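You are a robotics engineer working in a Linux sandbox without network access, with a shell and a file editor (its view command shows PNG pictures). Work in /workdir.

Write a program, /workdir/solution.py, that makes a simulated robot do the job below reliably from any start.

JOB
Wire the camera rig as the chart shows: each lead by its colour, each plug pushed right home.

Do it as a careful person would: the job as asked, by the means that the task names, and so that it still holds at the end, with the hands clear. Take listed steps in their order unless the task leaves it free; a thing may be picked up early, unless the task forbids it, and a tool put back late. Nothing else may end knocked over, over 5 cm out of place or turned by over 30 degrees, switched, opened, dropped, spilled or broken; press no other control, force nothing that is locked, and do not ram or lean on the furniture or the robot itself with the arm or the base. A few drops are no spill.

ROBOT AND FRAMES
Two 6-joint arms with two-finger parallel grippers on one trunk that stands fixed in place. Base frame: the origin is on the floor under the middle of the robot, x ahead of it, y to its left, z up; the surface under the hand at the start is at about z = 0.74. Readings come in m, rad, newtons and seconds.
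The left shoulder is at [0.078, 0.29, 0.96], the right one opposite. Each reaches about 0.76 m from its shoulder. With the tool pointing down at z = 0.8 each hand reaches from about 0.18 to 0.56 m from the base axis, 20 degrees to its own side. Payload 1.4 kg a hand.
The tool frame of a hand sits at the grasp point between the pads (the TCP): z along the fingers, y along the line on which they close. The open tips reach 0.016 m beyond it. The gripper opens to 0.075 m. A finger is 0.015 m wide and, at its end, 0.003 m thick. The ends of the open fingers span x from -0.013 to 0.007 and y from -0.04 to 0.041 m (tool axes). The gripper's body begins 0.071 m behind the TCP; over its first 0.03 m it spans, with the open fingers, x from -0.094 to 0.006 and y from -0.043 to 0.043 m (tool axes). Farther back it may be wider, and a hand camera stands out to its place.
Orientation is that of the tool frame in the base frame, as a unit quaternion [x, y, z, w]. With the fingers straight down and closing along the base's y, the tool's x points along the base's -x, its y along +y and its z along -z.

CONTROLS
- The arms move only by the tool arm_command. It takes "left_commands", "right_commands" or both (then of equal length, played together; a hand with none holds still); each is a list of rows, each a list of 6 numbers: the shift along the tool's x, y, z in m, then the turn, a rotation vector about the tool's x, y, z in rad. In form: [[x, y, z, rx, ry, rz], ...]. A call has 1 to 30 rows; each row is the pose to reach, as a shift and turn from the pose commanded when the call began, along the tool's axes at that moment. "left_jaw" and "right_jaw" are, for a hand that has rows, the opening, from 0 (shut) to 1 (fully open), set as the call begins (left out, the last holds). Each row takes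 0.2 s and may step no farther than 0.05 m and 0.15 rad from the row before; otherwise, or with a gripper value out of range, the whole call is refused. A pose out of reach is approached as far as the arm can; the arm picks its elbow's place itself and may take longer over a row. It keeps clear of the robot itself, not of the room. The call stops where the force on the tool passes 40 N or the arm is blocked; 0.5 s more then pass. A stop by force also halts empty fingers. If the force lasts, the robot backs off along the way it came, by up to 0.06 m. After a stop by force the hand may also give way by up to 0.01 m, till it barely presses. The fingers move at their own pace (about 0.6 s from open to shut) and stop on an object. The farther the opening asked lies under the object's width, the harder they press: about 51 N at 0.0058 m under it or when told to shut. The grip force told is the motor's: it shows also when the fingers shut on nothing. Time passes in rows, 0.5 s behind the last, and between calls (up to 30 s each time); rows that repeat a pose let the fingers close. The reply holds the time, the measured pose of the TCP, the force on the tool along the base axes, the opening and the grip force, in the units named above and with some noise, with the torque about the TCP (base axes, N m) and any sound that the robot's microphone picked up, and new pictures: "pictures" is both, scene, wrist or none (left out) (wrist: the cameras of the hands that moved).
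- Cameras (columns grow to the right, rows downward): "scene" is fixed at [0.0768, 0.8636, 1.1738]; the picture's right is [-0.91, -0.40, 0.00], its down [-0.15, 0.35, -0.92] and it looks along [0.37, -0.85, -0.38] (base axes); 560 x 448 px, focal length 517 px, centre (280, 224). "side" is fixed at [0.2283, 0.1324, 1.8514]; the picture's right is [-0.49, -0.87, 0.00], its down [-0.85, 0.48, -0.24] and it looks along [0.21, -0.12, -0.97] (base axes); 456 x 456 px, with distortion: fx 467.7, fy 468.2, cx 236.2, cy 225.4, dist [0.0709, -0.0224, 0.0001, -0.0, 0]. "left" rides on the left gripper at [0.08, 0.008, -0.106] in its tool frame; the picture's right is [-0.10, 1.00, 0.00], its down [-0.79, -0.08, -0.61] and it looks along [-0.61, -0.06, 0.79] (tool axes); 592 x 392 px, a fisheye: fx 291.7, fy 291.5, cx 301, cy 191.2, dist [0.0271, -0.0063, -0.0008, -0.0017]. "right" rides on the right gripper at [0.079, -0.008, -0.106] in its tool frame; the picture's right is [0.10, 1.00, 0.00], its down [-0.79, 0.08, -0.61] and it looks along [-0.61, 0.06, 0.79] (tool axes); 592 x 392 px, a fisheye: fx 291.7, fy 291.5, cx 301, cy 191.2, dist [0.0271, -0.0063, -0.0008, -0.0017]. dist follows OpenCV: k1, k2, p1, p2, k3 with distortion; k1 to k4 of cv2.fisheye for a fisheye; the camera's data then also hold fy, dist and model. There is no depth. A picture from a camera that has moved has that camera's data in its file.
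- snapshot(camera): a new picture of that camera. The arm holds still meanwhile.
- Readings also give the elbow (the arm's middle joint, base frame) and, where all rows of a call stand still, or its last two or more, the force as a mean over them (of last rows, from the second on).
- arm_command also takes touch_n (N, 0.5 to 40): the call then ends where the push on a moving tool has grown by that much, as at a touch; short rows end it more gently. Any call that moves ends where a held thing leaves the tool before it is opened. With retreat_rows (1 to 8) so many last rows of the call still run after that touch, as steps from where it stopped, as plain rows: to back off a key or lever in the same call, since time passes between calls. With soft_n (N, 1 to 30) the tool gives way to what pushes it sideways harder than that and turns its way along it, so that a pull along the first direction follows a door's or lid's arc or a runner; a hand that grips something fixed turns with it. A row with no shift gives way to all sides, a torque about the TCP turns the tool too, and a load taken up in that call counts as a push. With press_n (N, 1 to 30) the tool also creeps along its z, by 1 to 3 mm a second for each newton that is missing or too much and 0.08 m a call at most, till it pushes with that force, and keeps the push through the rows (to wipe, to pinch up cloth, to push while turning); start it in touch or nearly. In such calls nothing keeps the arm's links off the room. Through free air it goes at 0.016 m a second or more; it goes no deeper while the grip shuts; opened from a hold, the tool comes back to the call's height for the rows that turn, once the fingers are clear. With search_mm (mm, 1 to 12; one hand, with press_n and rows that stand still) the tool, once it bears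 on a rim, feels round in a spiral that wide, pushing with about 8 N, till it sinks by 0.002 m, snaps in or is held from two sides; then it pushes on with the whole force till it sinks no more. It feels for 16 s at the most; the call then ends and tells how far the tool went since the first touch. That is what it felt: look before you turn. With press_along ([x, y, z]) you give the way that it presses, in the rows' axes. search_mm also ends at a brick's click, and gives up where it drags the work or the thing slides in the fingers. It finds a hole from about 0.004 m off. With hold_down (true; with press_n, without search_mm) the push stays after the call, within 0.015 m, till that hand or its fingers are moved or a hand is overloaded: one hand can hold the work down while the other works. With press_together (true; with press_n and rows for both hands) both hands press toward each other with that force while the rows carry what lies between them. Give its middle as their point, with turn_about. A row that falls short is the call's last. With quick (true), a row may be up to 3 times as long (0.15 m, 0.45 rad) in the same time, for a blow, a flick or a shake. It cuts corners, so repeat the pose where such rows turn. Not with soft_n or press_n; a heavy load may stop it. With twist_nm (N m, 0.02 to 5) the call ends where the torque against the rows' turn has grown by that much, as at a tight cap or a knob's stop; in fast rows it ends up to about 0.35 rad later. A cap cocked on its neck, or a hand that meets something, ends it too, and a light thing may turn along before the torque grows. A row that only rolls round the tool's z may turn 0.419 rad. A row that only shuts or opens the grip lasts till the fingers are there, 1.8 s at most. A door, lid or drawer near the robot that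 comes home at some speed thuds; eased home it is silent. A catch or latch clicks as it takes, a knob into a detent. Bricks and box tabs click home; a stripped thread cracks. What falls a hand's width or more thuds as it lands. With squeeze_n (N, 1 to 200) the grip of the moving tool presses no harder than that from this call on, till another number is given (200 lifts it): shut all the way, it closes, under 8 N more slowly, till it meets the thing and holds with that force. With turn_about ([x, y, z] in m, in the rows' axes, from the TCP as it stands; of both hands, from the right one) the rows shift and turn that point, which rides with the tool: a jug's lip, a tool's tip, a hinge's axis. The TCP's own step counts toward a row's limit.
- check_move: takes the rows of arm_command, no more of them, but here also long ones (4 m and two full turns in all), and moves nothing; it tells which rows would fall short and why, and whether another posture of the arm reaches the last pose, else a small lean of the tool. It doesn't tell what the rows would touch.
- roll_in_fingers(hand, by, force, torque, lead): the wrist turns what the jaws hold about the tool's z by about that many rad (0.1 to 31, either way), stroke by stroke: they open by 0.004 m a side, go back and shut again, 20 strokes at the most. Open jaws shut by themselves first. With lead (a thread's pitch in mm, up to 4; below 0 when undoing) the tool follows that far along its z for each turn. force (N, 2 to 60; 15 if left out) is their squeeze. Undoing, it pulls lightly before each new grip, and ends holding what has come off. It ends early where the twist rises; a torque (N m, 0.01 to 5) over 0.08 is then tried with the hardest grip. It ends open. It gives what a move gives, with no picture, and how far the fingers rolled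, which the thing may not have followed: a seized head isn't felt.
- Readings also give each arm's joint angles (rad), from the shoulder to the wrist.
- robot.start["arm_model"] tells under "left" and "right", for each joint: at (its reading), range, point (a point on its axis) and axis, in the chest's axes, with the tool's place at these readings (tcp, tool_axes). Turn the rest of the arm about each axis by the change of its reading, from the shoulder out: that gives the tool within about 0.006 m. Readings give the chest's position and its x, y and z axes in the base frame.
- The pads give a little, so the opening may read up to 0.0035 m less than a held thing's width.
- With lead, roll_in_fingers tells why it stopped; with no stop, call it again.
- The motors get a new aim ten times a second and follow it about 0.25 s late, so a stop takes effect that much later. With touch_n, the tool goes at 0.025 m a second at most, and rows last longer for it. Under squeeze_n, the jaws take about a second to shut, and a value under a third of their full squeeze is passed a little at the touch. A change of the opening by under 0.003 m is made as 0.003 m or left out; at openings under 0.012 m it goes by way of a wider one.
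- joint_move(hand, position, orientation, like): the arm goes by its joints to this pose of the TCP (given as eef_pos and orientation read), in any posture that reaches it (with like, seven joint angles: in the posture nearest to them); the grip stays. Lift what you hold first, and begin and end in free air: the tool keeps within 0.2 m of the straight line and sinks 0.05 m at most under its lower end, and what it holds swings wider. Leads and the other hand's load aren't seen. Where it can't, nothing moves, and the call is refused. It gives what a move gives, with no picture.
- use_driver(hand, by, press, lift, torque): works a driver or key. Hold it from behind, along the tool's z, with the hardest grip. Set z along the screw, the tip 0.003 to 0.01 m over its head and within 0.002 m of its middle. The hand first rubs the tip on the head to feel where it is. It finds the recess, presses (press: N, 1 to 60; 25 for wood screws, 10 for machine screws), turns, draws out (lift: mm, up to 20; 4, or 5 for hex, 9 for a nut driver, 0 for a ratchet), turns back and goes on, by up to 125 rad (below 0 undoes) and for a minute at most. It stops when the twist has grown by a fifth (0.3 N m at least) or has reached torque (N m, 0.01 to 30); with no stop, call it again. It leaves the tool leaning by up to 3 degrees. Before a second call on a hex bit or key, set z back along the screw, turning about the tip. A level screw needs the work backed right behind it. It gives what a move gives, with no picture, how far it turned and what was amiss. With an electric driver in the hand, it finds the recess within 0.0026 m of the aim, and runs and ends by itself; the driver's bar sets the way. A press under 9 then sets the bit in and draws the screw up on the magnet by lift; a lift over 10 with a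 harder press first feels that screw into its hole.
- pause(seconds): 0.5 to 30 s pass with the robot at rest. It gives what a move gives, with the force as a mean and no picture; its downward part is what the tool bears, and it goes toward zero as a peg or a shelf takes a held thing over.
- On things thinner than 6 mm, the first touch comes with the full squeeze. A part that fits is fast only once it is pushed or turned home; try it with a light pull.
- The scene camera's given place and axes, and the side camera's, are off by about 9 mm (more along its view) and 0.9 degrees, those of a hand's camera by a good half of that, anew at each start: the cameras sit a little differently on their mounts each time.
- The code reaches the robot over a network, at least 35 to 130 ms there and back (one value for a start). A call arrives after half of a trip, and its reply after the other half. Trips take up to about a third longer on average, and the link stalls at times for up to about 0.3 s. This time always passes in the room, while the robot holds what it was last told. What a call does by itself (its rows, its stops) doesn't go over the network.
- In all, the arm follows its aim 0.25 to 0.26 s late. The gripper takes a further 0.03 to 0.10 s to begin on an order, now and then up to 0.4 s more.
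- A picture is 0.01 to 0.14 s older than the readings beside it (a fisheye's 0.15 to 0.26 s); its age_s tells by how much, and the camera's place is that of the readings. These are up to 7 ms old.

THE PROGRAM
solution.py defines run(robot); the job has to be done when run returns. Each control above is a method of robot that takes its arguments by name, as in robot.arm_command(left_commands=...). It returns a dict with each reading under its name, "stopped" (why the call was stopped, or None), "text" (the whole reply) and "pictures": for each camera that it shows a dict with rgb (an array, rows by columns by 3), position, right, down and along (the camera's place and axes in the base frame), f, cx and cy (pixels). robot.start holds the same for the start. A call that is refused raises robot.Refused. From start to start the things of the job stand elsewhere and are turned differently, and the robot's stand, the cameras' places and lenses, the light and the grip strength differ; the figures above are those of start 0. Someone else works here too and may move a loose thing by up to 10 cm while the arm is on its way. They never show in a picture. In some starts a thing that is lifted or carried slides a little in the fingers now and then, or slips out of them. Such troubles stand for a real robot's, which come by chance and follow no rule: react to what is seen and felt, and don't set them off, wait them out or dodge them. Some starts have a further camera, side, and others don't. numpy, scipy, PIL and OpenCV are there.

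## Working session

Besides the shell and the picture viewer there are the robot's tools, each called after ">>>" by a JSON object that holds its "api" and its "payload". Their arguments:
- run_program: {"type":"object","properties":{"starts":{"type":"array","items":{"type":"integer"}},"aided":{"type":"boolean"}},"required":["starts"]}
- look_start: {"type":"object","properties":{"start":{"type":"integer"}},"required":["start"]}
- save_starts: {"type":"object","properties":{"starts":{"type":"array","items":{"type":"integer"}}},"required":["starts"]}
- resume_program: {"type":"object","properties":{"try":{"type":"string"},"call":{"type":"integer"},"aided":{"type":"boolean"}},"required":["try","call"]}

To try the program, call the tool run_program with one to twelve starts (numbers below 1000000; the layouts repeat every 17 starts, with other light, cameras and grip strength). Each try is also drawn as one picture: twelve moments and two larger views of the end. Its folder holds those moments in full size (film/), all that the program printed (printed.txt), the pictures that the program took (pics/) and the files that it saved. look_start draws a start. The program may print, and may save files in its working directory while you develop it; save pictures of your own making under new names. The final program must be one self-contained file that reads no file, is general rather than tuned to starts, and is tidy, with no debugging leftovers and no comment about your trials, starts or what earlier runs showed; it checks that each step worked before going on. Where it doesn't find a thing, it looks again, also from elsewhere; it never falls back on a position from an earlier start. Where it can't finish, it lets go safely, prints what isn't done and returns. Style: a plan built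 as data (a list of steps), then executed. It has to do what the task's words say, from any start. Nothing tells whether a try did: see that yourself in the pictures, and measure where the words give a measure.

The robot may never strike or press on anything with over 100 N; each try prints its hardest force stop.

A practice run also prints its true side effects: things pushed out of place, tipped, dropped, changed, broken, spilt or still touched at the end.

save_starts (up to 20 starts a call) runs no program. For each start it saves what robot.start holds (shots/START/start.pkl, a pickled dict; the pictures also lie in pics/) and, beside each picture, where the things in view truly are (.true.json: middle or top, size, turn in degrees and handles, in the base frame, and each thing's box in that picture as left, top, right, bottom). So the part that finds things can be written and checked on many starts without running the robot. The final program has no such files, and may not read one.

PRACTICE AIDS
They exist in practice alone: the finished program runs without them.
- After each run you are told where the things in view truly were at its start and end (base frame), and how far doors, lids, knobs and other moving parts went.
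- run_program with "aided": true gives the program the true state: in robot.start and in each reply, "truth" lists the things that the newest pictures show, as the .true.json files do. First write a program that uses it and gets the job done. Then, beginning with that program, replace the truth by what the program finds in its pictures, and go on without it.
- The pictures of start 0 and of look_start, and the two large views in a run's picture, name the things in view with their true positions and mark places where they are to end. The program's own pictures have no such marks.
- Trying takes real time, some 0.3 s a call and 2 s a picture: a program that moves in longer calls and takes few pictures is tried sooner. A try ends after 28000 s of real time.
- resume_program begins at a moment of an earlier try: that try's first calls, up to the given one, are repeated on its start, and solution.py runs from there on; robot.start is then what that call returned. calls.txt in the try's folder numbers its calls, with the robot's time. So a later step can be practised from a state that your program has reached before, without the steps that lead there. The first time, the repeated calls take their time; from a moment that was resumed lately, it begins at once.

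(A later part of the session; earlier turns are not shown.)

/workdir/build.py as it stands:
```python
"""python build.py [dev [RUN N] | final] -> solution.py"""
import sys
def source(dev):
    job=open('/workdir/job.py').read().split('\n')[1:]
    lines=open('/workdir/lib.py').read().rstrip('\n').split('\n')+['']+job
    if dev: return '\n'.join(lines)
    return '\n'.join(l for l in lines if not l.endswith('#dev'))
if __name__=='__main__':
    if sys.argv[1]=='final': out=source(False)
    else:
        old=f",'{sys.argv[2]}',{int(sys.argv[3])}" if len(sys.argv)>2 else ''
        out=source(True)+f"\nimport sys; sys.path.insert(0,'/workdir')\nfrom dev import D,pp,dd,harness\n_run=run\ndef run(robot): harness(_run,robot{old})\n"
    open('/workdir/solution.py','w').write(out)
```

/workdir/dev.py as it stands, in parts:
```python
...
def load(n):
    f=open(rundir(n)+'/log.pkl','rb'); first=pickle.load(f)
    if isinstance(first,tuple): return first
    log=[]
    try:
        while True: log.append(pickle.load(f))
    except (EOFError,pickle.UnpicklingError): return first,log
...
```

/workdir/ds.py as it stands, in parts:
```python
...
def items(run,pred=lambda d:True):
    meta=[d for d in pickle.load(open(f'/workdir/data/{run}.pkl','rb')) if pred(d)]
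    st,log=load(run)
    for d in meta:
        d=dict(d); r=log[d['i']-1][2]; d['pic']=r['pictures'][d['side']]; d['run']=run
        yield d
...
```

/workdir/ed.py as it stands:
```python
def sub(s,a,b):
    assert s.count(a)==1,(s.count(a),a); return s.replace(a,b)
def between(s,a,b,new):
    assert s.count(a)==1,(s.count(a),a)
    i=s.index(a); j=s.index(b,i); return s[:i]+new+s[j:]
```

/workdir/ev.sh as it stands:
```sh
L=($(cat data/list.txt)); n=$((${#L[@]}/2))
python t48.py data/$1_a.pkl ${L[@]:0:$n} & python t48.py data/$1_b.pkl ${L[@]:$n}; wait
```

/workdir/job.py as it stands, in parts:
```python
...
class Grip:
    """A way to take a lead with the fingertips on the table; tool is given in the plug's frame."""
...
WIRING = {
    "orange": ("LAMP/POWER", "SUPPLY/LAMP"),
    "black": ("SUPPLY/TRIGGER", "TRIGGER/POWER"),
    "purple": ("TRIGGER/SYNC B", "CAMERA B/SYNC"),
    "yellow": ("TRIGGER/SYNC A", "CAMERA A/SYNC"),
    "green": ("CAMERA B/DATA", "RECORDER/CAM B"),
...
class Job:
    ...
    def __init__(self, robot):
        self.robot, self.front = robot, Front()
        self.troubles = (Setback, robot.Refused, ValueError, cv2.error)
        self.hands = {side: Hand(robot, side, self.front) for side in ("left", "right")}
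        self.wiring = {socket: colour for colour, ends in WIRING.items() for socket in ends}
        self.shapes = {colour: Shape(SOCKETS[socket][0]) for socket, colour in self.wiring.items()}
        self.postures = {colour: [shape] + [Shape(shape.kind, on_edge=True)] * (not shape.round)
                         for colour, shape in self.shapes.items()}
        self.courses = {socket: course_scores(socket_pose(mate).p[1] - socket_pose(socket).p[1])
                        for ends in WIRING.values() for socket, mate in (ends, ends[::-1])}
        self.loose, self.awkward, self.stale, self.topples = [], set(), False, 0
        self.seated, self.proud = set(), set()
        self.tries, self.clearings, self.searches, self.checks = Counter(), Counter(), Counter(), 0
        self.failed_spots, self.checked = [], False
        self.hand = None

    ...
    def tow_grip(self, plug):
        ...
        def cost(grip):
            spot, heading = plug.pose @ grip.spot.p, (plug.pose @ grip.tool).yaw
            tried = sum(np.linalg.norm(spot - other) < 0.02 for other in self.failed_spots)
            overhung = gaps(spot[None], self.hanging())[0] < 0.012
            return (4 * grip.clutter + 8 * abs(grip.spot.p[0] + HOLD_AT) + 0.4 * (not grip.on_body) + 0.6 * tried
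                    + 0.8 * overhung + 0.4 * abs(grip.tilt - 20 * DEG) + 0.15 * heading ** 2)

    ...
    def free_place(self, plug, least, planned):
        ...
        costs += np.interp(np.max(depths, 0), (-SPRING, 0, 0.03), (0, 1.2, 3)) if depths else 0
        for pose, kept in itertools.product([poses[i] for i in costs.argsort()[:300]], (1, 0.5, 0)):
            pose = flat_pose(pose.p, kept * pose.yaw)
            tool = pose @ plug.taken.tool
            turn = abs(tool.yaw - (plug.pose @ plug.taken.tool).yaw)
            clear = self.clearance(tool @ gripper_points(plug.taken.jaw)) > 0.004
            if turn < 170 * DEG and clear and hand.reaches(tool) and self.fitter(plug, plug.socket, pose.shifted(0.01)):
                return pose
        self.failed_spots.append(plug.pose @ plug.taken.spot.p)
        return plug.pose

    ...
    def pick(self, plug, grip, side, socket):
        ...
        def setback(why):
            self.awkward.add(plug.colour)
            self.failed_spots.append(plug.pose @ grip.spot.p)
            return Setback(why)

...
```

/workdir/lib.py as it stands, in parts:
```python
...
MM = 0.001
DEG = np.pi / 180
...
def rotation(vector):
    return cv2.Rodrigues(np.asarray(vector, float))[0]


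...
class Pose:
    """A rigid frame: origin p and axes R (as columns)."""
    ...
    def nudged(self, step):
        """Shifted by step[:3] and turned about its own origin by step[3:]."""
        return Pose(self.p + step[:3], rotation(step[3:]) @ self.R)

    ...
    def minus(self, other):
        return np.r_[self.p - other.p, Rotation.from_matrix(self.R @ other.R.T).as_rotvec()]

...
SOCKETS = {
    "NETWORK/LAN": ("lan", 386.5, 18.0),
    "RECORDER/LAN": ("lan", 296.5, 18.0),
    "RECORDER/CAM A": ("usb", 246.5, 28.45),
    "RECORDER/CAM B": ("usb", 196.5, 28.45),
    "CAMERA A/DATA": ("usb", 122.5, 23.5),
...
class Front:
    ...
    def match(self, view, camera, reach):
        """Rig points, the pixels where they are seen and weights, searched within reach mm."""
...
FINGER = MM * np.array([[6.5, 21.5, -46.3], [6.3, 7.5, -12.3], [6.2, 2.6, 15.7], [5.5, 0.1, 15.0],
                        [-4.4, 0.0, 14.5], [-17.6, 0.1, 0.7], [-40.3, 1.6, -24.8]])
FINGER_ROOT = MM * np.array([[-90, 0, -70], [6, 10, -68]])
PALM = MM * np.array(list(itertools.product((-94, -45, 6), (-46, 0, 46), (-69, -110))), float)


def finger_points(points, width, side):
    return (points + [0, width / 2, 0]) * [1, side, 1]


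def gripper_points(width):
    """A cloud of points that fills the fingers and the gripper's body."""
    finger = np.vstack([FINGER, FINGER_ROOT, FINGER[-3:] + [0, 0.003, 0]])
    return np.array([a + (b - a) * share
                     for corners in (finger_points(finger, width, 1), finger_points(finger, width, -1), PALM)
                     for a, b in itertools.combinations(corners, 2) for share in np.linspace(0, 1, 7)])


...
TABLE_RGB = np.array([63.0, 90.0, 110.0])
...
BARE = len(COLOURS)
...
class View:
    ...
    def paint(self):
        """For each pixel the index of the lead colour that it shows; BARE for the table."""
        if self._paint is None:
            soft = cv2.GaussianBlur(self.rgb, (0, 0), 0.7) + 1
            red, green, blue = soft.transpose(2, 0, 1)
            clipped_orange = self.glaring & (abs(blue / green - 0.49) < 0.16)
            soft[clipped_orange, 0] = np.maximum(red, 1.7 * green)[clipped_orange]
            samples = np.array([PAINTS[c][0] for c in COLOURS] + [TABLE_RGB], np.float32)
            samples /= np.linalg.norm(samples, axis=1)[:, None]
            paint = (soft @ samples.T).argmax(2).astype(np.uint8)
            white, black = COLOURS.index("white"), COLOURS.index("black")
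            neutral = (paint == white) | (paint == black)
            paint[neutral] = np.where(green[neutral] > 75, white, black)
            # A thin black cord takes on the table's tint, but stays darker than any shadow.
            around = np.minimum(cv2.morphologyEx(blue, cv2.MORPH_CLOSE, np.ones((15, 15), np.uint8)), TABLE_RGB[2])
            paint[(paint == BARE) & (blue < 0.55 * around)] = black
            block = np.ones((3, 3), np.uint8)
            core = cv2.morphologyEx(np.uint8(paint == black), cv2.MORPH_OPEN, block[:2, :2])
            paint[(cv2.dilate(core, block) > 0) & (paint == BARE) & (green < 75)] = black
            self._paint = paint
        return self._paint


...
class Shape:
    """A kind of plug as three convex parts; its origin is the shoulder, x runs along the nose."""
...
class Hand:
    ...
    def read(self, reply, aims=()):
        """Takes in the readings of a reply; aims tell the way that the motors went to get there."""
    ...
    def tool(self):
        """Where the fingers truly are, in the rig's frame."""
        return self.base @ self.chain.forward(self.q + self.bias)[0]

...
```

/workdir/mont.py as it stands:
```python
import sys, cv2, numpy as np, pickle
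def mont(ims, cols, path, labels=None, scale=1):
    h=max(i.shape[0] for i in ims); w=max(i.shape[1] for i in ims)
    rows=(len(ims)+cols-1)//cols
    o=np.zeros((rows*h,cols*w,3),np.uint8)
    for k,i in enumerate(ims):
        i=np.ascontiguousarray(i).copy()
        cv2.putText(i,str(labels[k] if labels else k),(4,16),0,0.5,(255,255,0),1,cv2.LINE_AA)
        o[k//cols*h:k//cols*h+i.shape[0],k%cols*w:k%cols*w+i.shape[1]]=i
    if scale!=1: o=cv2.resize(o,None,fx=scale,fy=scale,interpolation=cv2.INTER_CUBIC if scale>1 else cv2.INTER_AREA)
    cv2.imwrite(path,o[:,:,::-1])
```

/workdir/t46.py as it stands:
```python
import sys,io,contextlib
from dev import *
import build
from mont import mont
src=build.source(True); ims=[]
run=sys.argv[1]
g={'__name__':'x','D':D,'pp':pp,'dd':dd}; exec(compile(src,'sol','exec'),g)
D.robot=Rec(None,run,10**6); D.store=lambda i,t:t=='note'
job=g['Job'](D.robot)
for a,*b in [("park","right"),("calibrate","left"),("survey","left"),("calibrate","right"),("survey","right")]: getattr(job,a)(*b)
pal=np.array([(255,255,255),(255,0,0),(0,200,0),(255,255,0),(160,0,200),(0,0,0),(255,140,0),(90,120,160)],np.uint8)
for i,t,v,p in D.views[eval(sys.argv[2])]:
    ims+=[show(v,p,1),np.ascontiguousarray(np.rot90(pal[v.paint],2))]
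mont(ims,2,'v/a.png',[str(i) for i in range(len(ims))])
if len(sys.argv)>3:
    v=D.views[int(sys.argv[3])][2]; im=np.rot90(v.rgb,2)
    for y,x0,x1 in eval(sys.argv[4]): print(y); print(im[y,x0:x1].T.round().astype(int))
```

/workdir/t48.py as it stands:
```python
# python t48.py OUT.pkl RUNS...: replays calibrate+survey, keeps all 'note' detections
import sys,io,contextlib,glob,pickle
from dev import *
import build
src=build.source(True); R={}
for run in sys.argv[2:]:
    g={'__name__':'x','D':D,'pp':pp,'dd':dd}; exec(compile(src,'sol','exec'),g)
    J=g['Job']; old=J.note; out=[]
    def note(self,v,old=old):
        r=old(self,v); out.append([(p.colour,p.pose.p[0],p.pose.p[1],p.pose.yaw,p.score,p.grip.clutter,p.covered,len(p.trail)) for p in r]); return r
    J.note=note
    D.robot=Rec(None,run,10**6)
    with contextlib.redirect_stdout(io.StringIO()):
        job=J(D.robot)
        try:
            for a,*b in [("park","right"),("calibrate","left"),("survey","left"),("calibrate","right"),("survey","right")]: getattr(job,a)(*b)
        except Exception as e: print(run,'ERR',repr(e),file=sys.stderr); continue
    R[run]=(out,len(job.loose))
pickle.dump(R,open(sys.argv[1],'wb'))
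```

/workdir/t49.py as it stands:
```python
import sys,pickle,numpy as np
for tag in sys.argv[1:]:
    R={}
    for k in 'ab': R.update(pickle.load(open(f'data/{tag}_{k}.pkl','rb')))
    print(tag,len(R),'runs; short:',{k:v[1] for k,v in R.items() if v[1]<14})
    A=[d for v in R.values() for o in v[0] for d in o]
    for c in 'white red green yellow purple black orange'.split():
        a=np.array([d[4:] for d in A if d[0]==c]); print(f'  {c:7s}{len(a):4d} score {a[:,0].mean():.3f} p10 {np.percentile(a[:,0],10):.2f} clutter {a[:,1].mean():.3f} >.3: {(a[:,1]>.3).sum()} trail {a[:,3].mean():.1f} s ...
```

View /workdir/v/a.png

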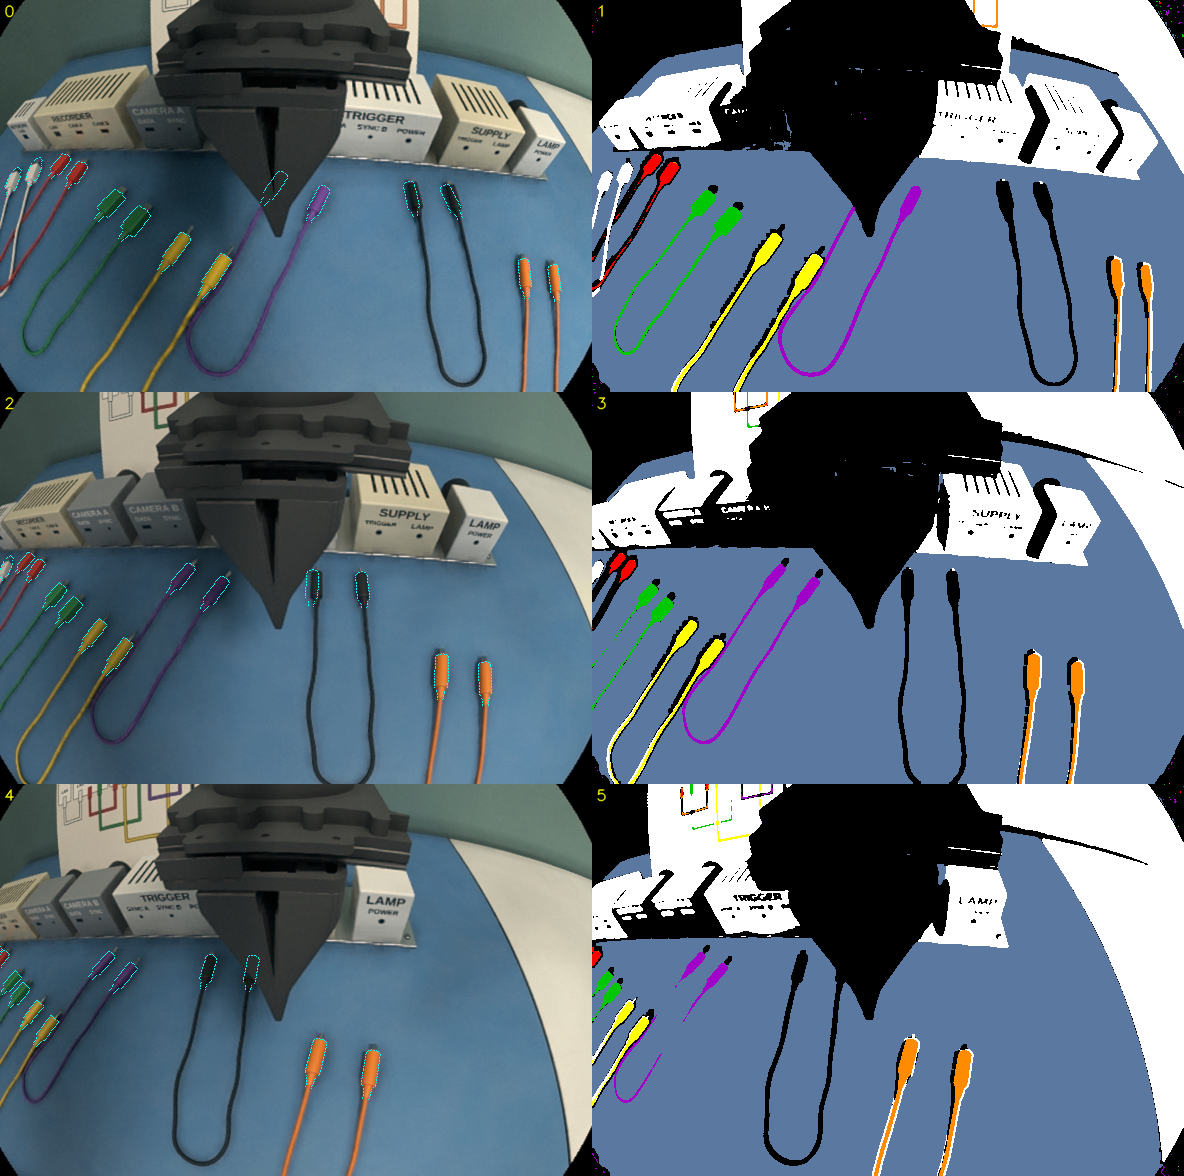

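```bash
cd /workdir && python - <<'E'
from ed import *
s=open('lib.py').read()
s=between(s,'''            around = np.minimum(cv2.morph''','''            block = np.ones''','''            light = np.maximum(green / 90, blue / 110)
            around = np.minimum(cv2.morphologyEx(light, cv2.MORPH_CLOSE, np.ones((15, 15), np.uint8)), 1)
            paint[(paint == BARE) & (light < 0.56 * around)] = black
''')
s=sub(s,"light = np.maximum(green / 90, blue / 110)","light = (soft / TABLE_RGB)[..., 1:].max(2)")
open('lib.py','w').write(s)
E
export OMP_NUM_THREADS=1; time bash ev.sh dark; python t49.py dark
```

```text
dark 60 runs; short: {}
  white   364 score 1.243 p10 1.03 clutter 0.150 >.3: 100 trail 19.9 short 0
  red     481 score 1.307 p10 1.22 clutter 0.110 >.3: 53 trail 20.2 short 2
  green   572 score 1.281 p10 1.20 clutter 0.139 >.3: 143 trail 19.5 short 18
  yellow  558 score 1.295 p10 1.23 clutter 0.198 >.3: 175 trail 18.6 short 25
  purple  570 score 1.204 p10 1.12 clutter 0.110 >.3: 105 trail 19.1 short 1
  black   455 score 1.227 p10 1.07 clutter 0.032 >.3: 18 trail 19.3 short 1
  orange  434 score 1.323 p10 1.28 clutter 0.107 >.3: 25 trail 14.6 short 17
real	9m20.205s
user	18m8.091s
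sys	0m7.147s
```

```bash
cd /workdir && python - <<'E'
import pickle,numpy as np
R={};B={}
for k in 'ab': R.update(pickle.load(open(f'data/dark_{k}.pkl','rb'))); B.update(pickle.load(open(f'data/base_{k}.pkl','rb')))
print({k:round(np.mean([d[5] for o in R[k][0] for d in o])-np.mean([d[5] for o in B[k][0] for d in o]),2) for k in R})
E
python t46.py 26.13 "slice(1,4)" | tail -7 | cut -c1-250
```

```text
{'25.0': np.float64(0.1), '25.1': np.float64(0.03), '25.10': np.float64(0.05), '25.11': np.float64(0.06), '25.2': np.float64(0.04), '25.3': np.float64(0.09), '25.4': np.float64(0.05), '25.5': np.float64(0.08), '25.6': np.float64(0.04), '25.7': np.float64(0.06), '25.8': np.float64(0.1), '25.9': np.float64(0.11), '26.12': np.float64(0.06), '26.13': np.float64(0.05), '26.14': np.float64(0.07), '26.15': np.float64(0.08), '26.16': np.float64(0.05), '26.18': np.float64(0.04), '26.21': np.float64(0.1), '26.22': np.float64(0.07), '26.23': np.float64(0.07), '26.26': np.float64(0.11), '26.28': np.float64(0.1), '26.29': np.float64(0.07), '27.1': np.float64(0.03), '27.11': np.float64(0.06), '27.21': np.float64(0.09), '27.22': np.float64(0.07), '27.23': np.float64(0.08), '27.26': np.float64(0.12), '27.28': np.float64(0.09), '27.4': np.float64(0.06), '27.5': np.float64(0.08), '27.6': np.float64(0.05), '27.8': np.float64(0.1), '27.9': np.float64(0.11), '28.11': np.float64(0.06), '28.12': np.float64(0.06), '28.16': np.float64(0.05), '28.21': np.float64(0.09), '28.23': np.float64(0.08), '28.25': np.float64(0.11), '28.26': np.float64(0.11), '28.28': np.float64(0.1), '28.4': np.float64(0.05), '28.6': np.float64(0.04), '28.8': np.float64(0.1), '28.9': np.float64(0.11), '33.119': np.float64(0.08), '33.120': np.float64(0.02), '33.123': np.float64(0.08), '33.124': np.float64(0.07), '33.125':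 np.float64(0.05), '33.127': np.float64(0.1), '33.128': np.float64(0.12), '33.129': np.float64(0.06), '33.130': np.float64(0.07), '33.131': np.float64(0.03), '33.135': np.float64(0.05), '33.145': np.float64(0.14)}
[14] rig right mount [  2.6  -2.2 -10.9  -0.4  -0.2   0.3] 0.89 30 [552.2  -4.9 792.1   0.0   0.0  -1.6]
[15] cal 20 [-3.1  0.0  4.2  0.9  0.3 -0.1]
[16] cal 29 [ 1.4 -1.5 -1.0 -1.1  0.0  0.3]
[17] note 34 [-1.3  0.4 -0.8 -0.5 -0.4 -0.3] or(-82,-366,9 s1.30 c0.00 v0.00 t16) bl(-69,-197,34 s1.23 c0.00 v0.00 t22) bl(-40,-238,34 s1.21 c0.02 v0.00 t22) pu(-103,-94,16 s1.14 c0.00 v0.00 t16) pu(-118,-46,16 s1.17 c0.00 v0.00 t14) ye(-46,58,-6 s1.
[18] note 31 [-0.5  0.1  0.8  0.6 -0.2 -0.1] or(-73,-415,9 s1.34 c0.15 v0.00 t22) or(-82,-365,9 s1.34 c0.15 v0.00 t21) bl(-40,-238,34 s1.27 c0.00 v0.00 t22) bl(-69,-197,34 s1.24 c0.00 v0.00 t22) pu(-104,-94,17 s1.24 c0.00 v0.00 t17) pu(-118,-46,18 s1
[19] note 23 [ 0.4  0.7  0.3  0.6 -0.3 -0.2] or(-73,-415,9 s1.35 c0.13 v0.00 t21) or(-82,-365,10 s1.38 c0.08 v0.00 t18) bl(-69,-197,35 s1.17 c0.00 v0.00 t22) pu(-118,-47,18 s1.23 c0.00 v0.00 t22) pu(-103,-94,17 s1.26 c0.00 v0.00 t22) ye(-51,9,-3 s1.2
[20] note 12 [-0.0 -0.3  1.0  0.4 -0.1 -0.1] or(-82,-366,10 s1.39 c0.09 v0.00 t20) bl(-69,-197,35 s1.28 c0.00 v0.00 t22) bl(-40,-238,35 s1.18 c0.00 v0.00 t22)
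```

View /workdir/v/a.png

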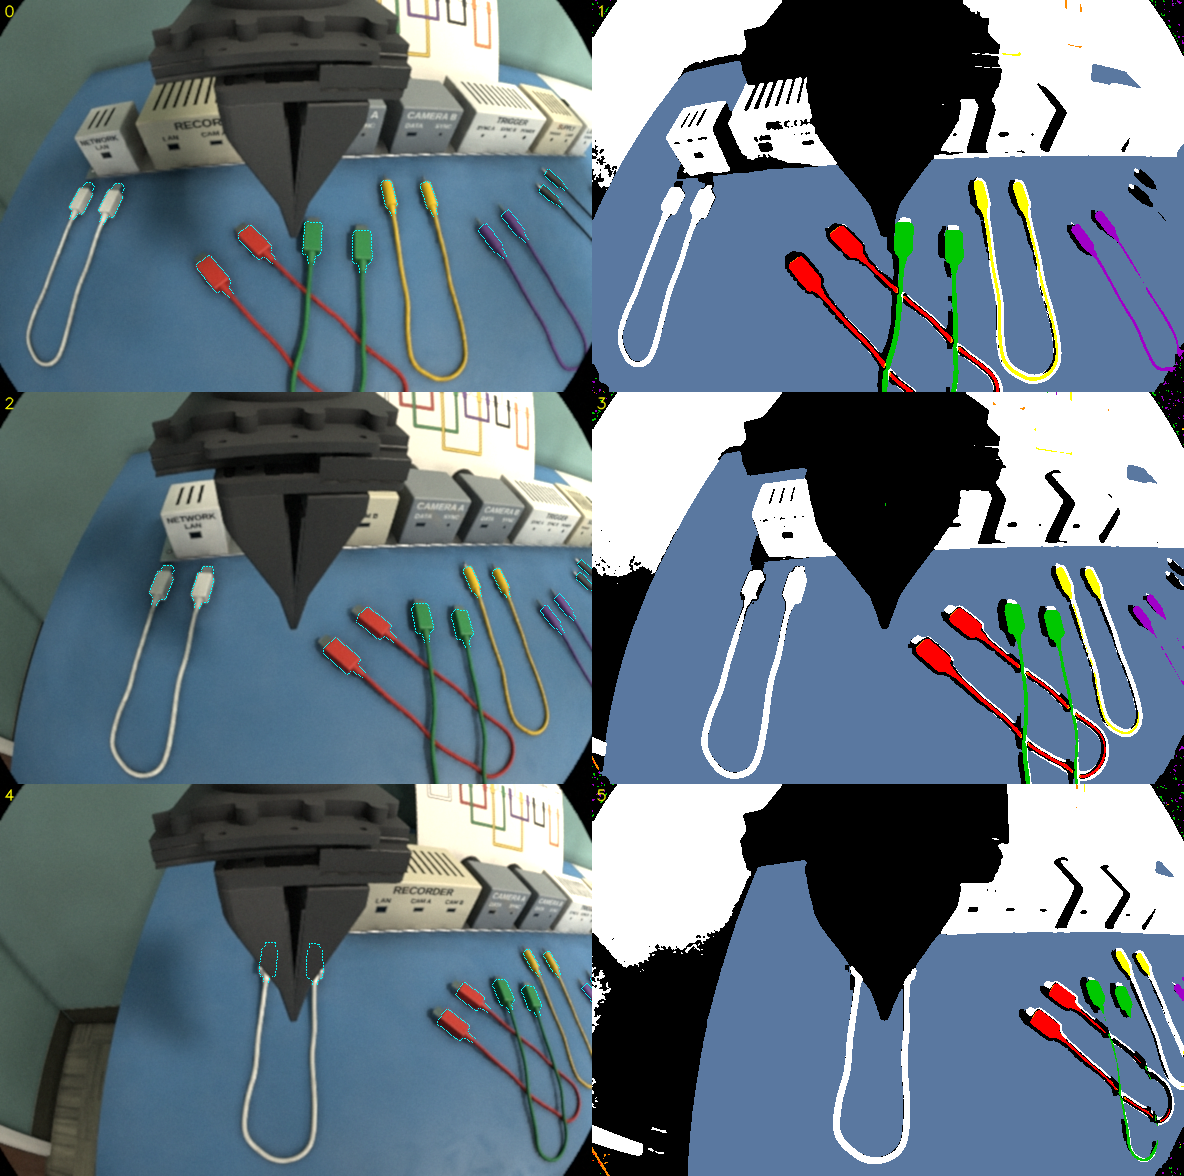

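```bash
cd /workdir && python - <<'E'
from ed import *
s=open('lib.py').read()
s=between(s,'''            # A thin black cord takes''','''            block = np.ones''','''            # A thin black cord takes on the table's tint; only the shadows beside other leads are as dark.
            light, near = (soft / TABLE_RGB)[..., 1:].max(2), np.ones((15, 15), np.uint8)
            dark = light < 0.56 * np.minimum(cv2.morphologyEx(light, cv2.MORPH_CLOSE, near), 1)
            paint[dark & (cv2.dilate(np.uint8((paint != BARE) & (paint != black)), near) == 0)] = black
''')
open('lib.py','w').write(s)
E
export OMP_NUM_THREADS=1; time bash ev.sh dark2; python t49.py dark2
```

```text
dark2 60 runs; short: {}
  white   362 score 1.242 p10 1.03 clutter 0.046 >.3: 27 trail 19.8 short 0
  red     482 score 1.306 p10 1.21 clutter 0.071 >.3: 3 trail 20.2 short 2
  green   563 score 1.267 p10 1.17 clutter 0.005 >.3: 4 trail 19.8 short 12
  yellow  558 score 1.295 p10 1.23 clutter 0.104 >.3: 27 trail 18.6 short 25
  purple  569 score 1.191 p10 1.11 clutter 0.022 >.3: 22 trail 19.1 short 1
  black   443 score 1.242 p10 1.11 clutter 0.026 >.3: 9 trail 19.4 short 1
  orange  434 score 1.323 p10 1.28 clutter 0.091 >.3: 10 trail 14.6 short 17
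real	9m13.854s
user	17m54.202s
sys	0m7.736s
```

```bash
cd /workdir && grep -n -m12 -E "\] (tow|pick|width)" runs/033_start120/out.txt | cut -c1-220; cat > an14.py <<'E'
import re,glob,sys
from job import *
np.set_printoptions(suppress=True,precision=1,linewidth=200)
num=lambda s:np.array([float(x) for x in s.split()])
def P(a): return Pose(a[:3]*MM,rotation(a[3:]*DEG))
kinds={c:SOCKETS[e[0]][0] for c,e in WIRING.items()}
R=[]
for f in sorted(glob.glob('runs/02[5-8]_*/out.txt')+glob.glob('runs/03[0-3]_*/out.txt')):
    grip=None; last=None
    for l in open(f):
        b=re.findall(r'\[([-\d. ]+)\]',l)
        m=re.match(r'\[(\d+)\] ===== (\w+) [A-Z]',l)
        if m and m[2] in kinds: grip=Grip(Shape(kinds[m[2]])); last=None
        m=re.match(r'\[(\d+)\] tow (\w+) \w+ \[.*\] (-?\d+) (\w+) ([\d.]+)',l)
        if m: grip=Grip(Shape(kinds[m[2]]),P(num(b[2])),int(m[3])*DEG,m[4]=='True',float(m[5])); last=None
        if re.match(r'\[\d+\] pick',l) and grip:
            pl,off=num(b[2]),num(b[3]); last=((P(pl)@grip.tool).nudged(np.r_[off[:3]*MM,off[3:]*DEG]),off,num(b[4]),int(b[0]))
        if last and (re.match(r'\[\d+\] width',l) or 'do not get down' in l):
            R.append((f[5:-8],'width' in l,grip.jaw,*last)); last=None
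def clear(points):
    beyond=abs(points-(0.1,0,-0.011))-(0.105,0.42,0.053)
    return (np.linalg.norm(beyond.clip(0),axis=1)+beyond.max(1).clip(None,0)).min()*1e3
def cloud(w,extra):
    finger=np.vstack([FINGER,FINGER_ROOT,FINGER[-3:]+[0,0.003,0],MM*np.reshape(extra,(-1,3))])
    return np.array([a+(b-a)*s for c in(finger_points(finger,w,1),finger_points(finger,w,-1),PALM) for a,b in itertools.combinations(c,2) for s in np.linspace(0,1,7)])
M=[[],[(-40,21.5,-46)],[(-58,21.5,-46)]]
rows=[(r[0],r[6],r[1],round(r[3].yaw/DEG),round(r[4][2],1),r[5],np.array([clear(r[3]@cloud(r[2],e)) for e in M])) for r in R if r[3].p[0]>-0.11]
print(len(R),sum(r[1] for r in R))
for r in sorted(rows,key=lambda r:r[-1][2])[:45]: print(*r)
E
python an14.py
```

```text
24:[28] pick 8 [ 0.1  0.1 -0.5  0.2  0.1 -0.1] plug [ -52.1 -335.9  -34.8    0.1   -0.1   35.4] 1.0 off [ 0.5  0.9 21.2 -0.2  0.3  0.2] [-0.4  0.0  0.6]
25:[29] pick 5 [0.0 0.0 0.0 0.0 0.0 0.0] plug [ -51.8 -335.8  -35.6    0.1   -0.2   35.4] 0.98 off [-0.5  0.7  0.0 -0.1  0.4 -0.1] [-1.6  0.5  5.5]
26:[29] pick 5 [0.0 0.0 0.0 0.0 0.0 0.0] plug [ -51.6 -335.6  -35.7    0.1   -0.3   35.4] 0.97 off [-0.7  0.6  0.1 -0.1  0.5 -0.0] [-1.6  0.5  5.5]
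27:[30] width 0.0114 49.9
52:[47] tow orange right [ -14.7 -384.9  -35.3    0.0    0.0   -1.5] [-29.0   0.0   0.0   0.0   0.0   0.0] 24 False 0.01
53:[48] pick 22 [ 0.4  0.0 -0.7  0.0  0.0 -0.0] plug [ -16.1 -385.0  -33.8    0.0   -0.3   -1.6] 1.0 off [ 1.6  0.9 20.5 -0.2  0.2  0.2] [-0.3  0.2  0.4]
54:[49] pick 16 [ 0.4  0.6 -0.1  0.1 -0.0  0.0] plug [ -16.4 -385.1  -34.1   -0.0   -0.2   -1.7] 0.87 off [ 1.8  1.3 -1.4  0.2  0.2  0.1] [-0.8  0.3  3.3]
55:[49] pick 16 [ 0.4  0.6 -0.1  0.1 -0.0  0.0] plug [ -14.0 -385.0  -35.3   -0.0   -0.6   -1.7] 0.86 off [-0.4  1.2  0.0  0.2  0.5  0.2] [-0.8  0.3  3.3]
56:[50] width 0.0114 50.3
64:[59] pick 8 [ 0.3 -0.3  0.2  0.1 -0.1 -0.2] plug [ -57.0 -423.7  -35.5   -0.1   -0.4  -27.4] 1.0 off [-0.4 -1.0 21.9  0.4  0.4 -0.2] [-0.1 -0.1  0.6]
65:[60] pick 10 [-0.3  0.2 -0.3  0.0  0.1 -0.0] plug [ -57.2 -423.6  -36.0   -0.2   -0.6  -27.5] 0.98 off [-1.0 -0.2 -0.2  0.5  0.7  0.1] [-1.8 -0.3  5.0]
66:[60] pick 10 [-0.3  0.2 -0.3  0.0  0.1 -0.0] plug [ -56.3 -424.0  -36.4   -0.2   -0.9  -27.6] 0.97 off [-1.9  0.1  0.4  0.6  1.0  0.2] [-1.8 -0.3  5.0]
1384 1359
026_start21 327 True -75 0.2 [-1.   0.6  3.5] [-3.4 -3.4 -3.4]
033_start120 288 False 57 11.6 [-3.9 -2.4  7.4] [ 6.5  0.6 -3.3]
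026_start23 196 False 42 10.4 [-4.2  1.   6.6] [ 4.7  4.4 -3.1]
033_start120 297 False 58 11.5 [-3.1 -1.3  6.7] [ 7.8  2.1 -2.6]
033_start120 234 False 58 12.4 [-4.  -1.9  7.1] [ 7.7  1.8 -2.5]
033_start129 261 False 46 7.9 [-5.9 -0.6  8.2] [ 5.5  4.8 -2.4]
025_start10 173 False 46 9.2 [-4.9 -0.5  8.6] [ 5.2  4.2 -2.3]
033_start120 270 False 58 12.7 [-3.7 -1.8  6.2] [ 7.6  1.8 -2.3]
033_start120 261 False 57 14.7 [-4.4 -2.6  6.4] [ 5.9  1.  -2.2]
025_start5 159 True -30 5.0 [-3.2 -1.1  4.5] [ 2.5  2.5 -2.1]
033_start120 225 False 57 14.7 [-3.9 -2.1  6.5] [ 6.3  1.3 -1.9]
027_start23 118 True 60 0.0 [-1.4 -0.8  3.8] [ 7.9  3.3 -1.8]
033_start120 216 False 58 14.5 [-3.4 -1.9  6.6] [ 6.4  1.4 -1.8]
025_start1 185 True 39 5.8 [-4.3  0.6  6.6] [ 5.4  5.4 -1.7]
027_start6 123 True 59 -0.0 [-0.9 -0.6  4.1] [ 8.1  3.7 -1.7]
033_start120 195 True 32 5.8 [-3.4  0.8  5.1] [ 3.3  3.3 -1.7]
033_start120 279 False 58 13.9 [-3.8 -2.2  5.9] [ 6.7  1.7 -1.5]
033_start120 252 False 57 13.5 [-3.5 -1.6  6. ] [ 6.7  1.8 -1.4]
033_start120 243 False 57 13.9 [-5.9 -3.4  6.5] [ 6.5  1.8 -1.4]
033_start120 207 False 57 13.6 [-5.  -2.9  6.5] [ 6.7  1.9 -1.4]
027_start8 198 True -60 0.0 [-1.3  0.   3.9] [ 7.7  6.2 -1.3]
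026_start23 203 True 42 5.2 [-3.5  0.4  5.2] [ 6.1  6.1 -1.3]
033_start123 160 True -55 4.7 [-1.3 -0.1  3.5] [ 9.5  4.8 -1.3]
026_start21 314 True -86 5.7 [-1.5  0.3  5. ] [-1.3 -1.3 -1.3]
025_start5 182 True -38 4.5 [-2.9 -1.   3.6] [ 4.8  4.8 -1. ]
028_start25 290 True 18 0.1 [-1.9 -0.1  4.3] [13.   7.8 -0.9]
027_start8 190 True -60 0.0 [-0.4  0.3  4.1] [ 8.3  7.4 -0.9]
026_start18 172 True 33 3.5 [-4.8  1.5  5.6] [ 4.3  4.3 -0.9]
028_start8 256 True 17 0.3 [-1.   0.1  2.8] [14.7  7.4 -0.6]
027_start8 166 True -66 0.0 [-2.4  0.1  3.5] [ 4.   3.2 -0.5]
025_start5 34 True -47 -0.3 [-1.4  0.3  3.8] [ 8.6  6.9 -0.4]
027_start6 261 True 38 4.9 [-2.  -0.3  5. ] [ 5.1  5.1 -0.4]
027_start1 183 True 32 -0.3 [-5.5  1.8  4.9] [ 5.1  5.1 -0.2]
026_start21 284 True -15 -0.2 [-1.6  0.1  5.8] [0.5 0.5 0. ]
033_start127 274 True 17 0.5 [-1.4 -0.1  3.8] [14.7  8.4  0.1]
025_start8 240 True 17 0.1 [-0.5 -0.1  2.8] [14.2  6.7  0.2]
033_start125 76 True -23 0.3 [-2.2 -0.4  4.6] [3.4 3.4 0.7]
028_start26 290 True 53 -1.7 [-0.7  0.3  2.3] [13.4  9.9  0.7]
025_start3 92 True 6 -0.0 [-2.1 -0.8  3.6] [0.9 0.9 0.9]
028_start4 258 True 15 0.2 [-1.6  0.6  5. ] [1.4 1.4 0.9]
026_start22 263 True 37 0.2 [-0.7  0.   4.4] [7.9 7.9 1. ]
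026_start14 118 True 10 0.4 [-0.8  0.9  2.9] [1. 1. 1.]
026_start18 24 True 36 0.1 [-0.4  0.2  1.1] [6.9 6.9 1.3]
026_start29 23 True 6 0.4 [-1.4  0.   5.9] [1.4 1.4 1.4]
025_start1 26 True 36 0.1 [-2.7  0.8  4.1] [6.9 6.9 1.4]
```

```bash
cd /workdir && python - <<'E'
from ed import *
s=open('lib.py').read()
s=sub(s,'''FINGER_ROOT = MM * np.array([[-90, 0, -70], [6, 10, -68]])
''','''FINGER_ROOT = MM * np.array([[-90, 0, -70], [6, 10, -68]])
FINGER_KNUCKLE = MM * np.array([-56, 20, -46])
''')
s=sub(s,"finger = np.vstack([FINGER, FINGER_ROOT, FINGER[-3:] + [0, 0.003, 0]])","finger = np.vstack([FINGER, FINGER_ROOT, FINGER_KNUCKLE, FINGER[-3:] + [0, 0.003, 0]])")
open('lib.py','w').write(s)
s=open('job.py').read()
s=sub(s,'''            spot, heading = plug.pose @ grip.spot.p, (plug.pose @ grip.tool).yaw
            tried = sum(np.linalg.norm(spot - other) < 0.02 for other in self.failed_spots)
''','''            spot, tool = plug.pose @ grip.spot.p, plug.pose @ grip.tool
            unlike = np.linalg.norm(np.reshape([tool.minus(other) for other in self.failed_grips], (-1, 2, 3)), axis=2)
            tried = (unlike[:, 0] < 0.02).sum() + (unlike < (0.008, 0.12)).all(1).sum()
''')
s=sub(s,"0.15 * heading ** 2)","0.15 * tool.yaw ** 2)")
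s=sub(s,"self.failed_spots.append(plug.pose @ plug.taken.spot.p)","self.failed_grips.append(plug.pose @ plug.taken.tool)")
s=sub(s,"self.failed_spots.append(plug.pose @ grip.spot.p)","self.failed_grips.append(plug.pose @ grip.tool)")
s=sub(s,"self.failed_spots, self.checked","self.failed_grips, self.checked")
open('job.py','w').write(s)
E
grep -n failed_spots job.py lib.py; python build.py dev; python -c "import solution"
```

```text
(no output)
```

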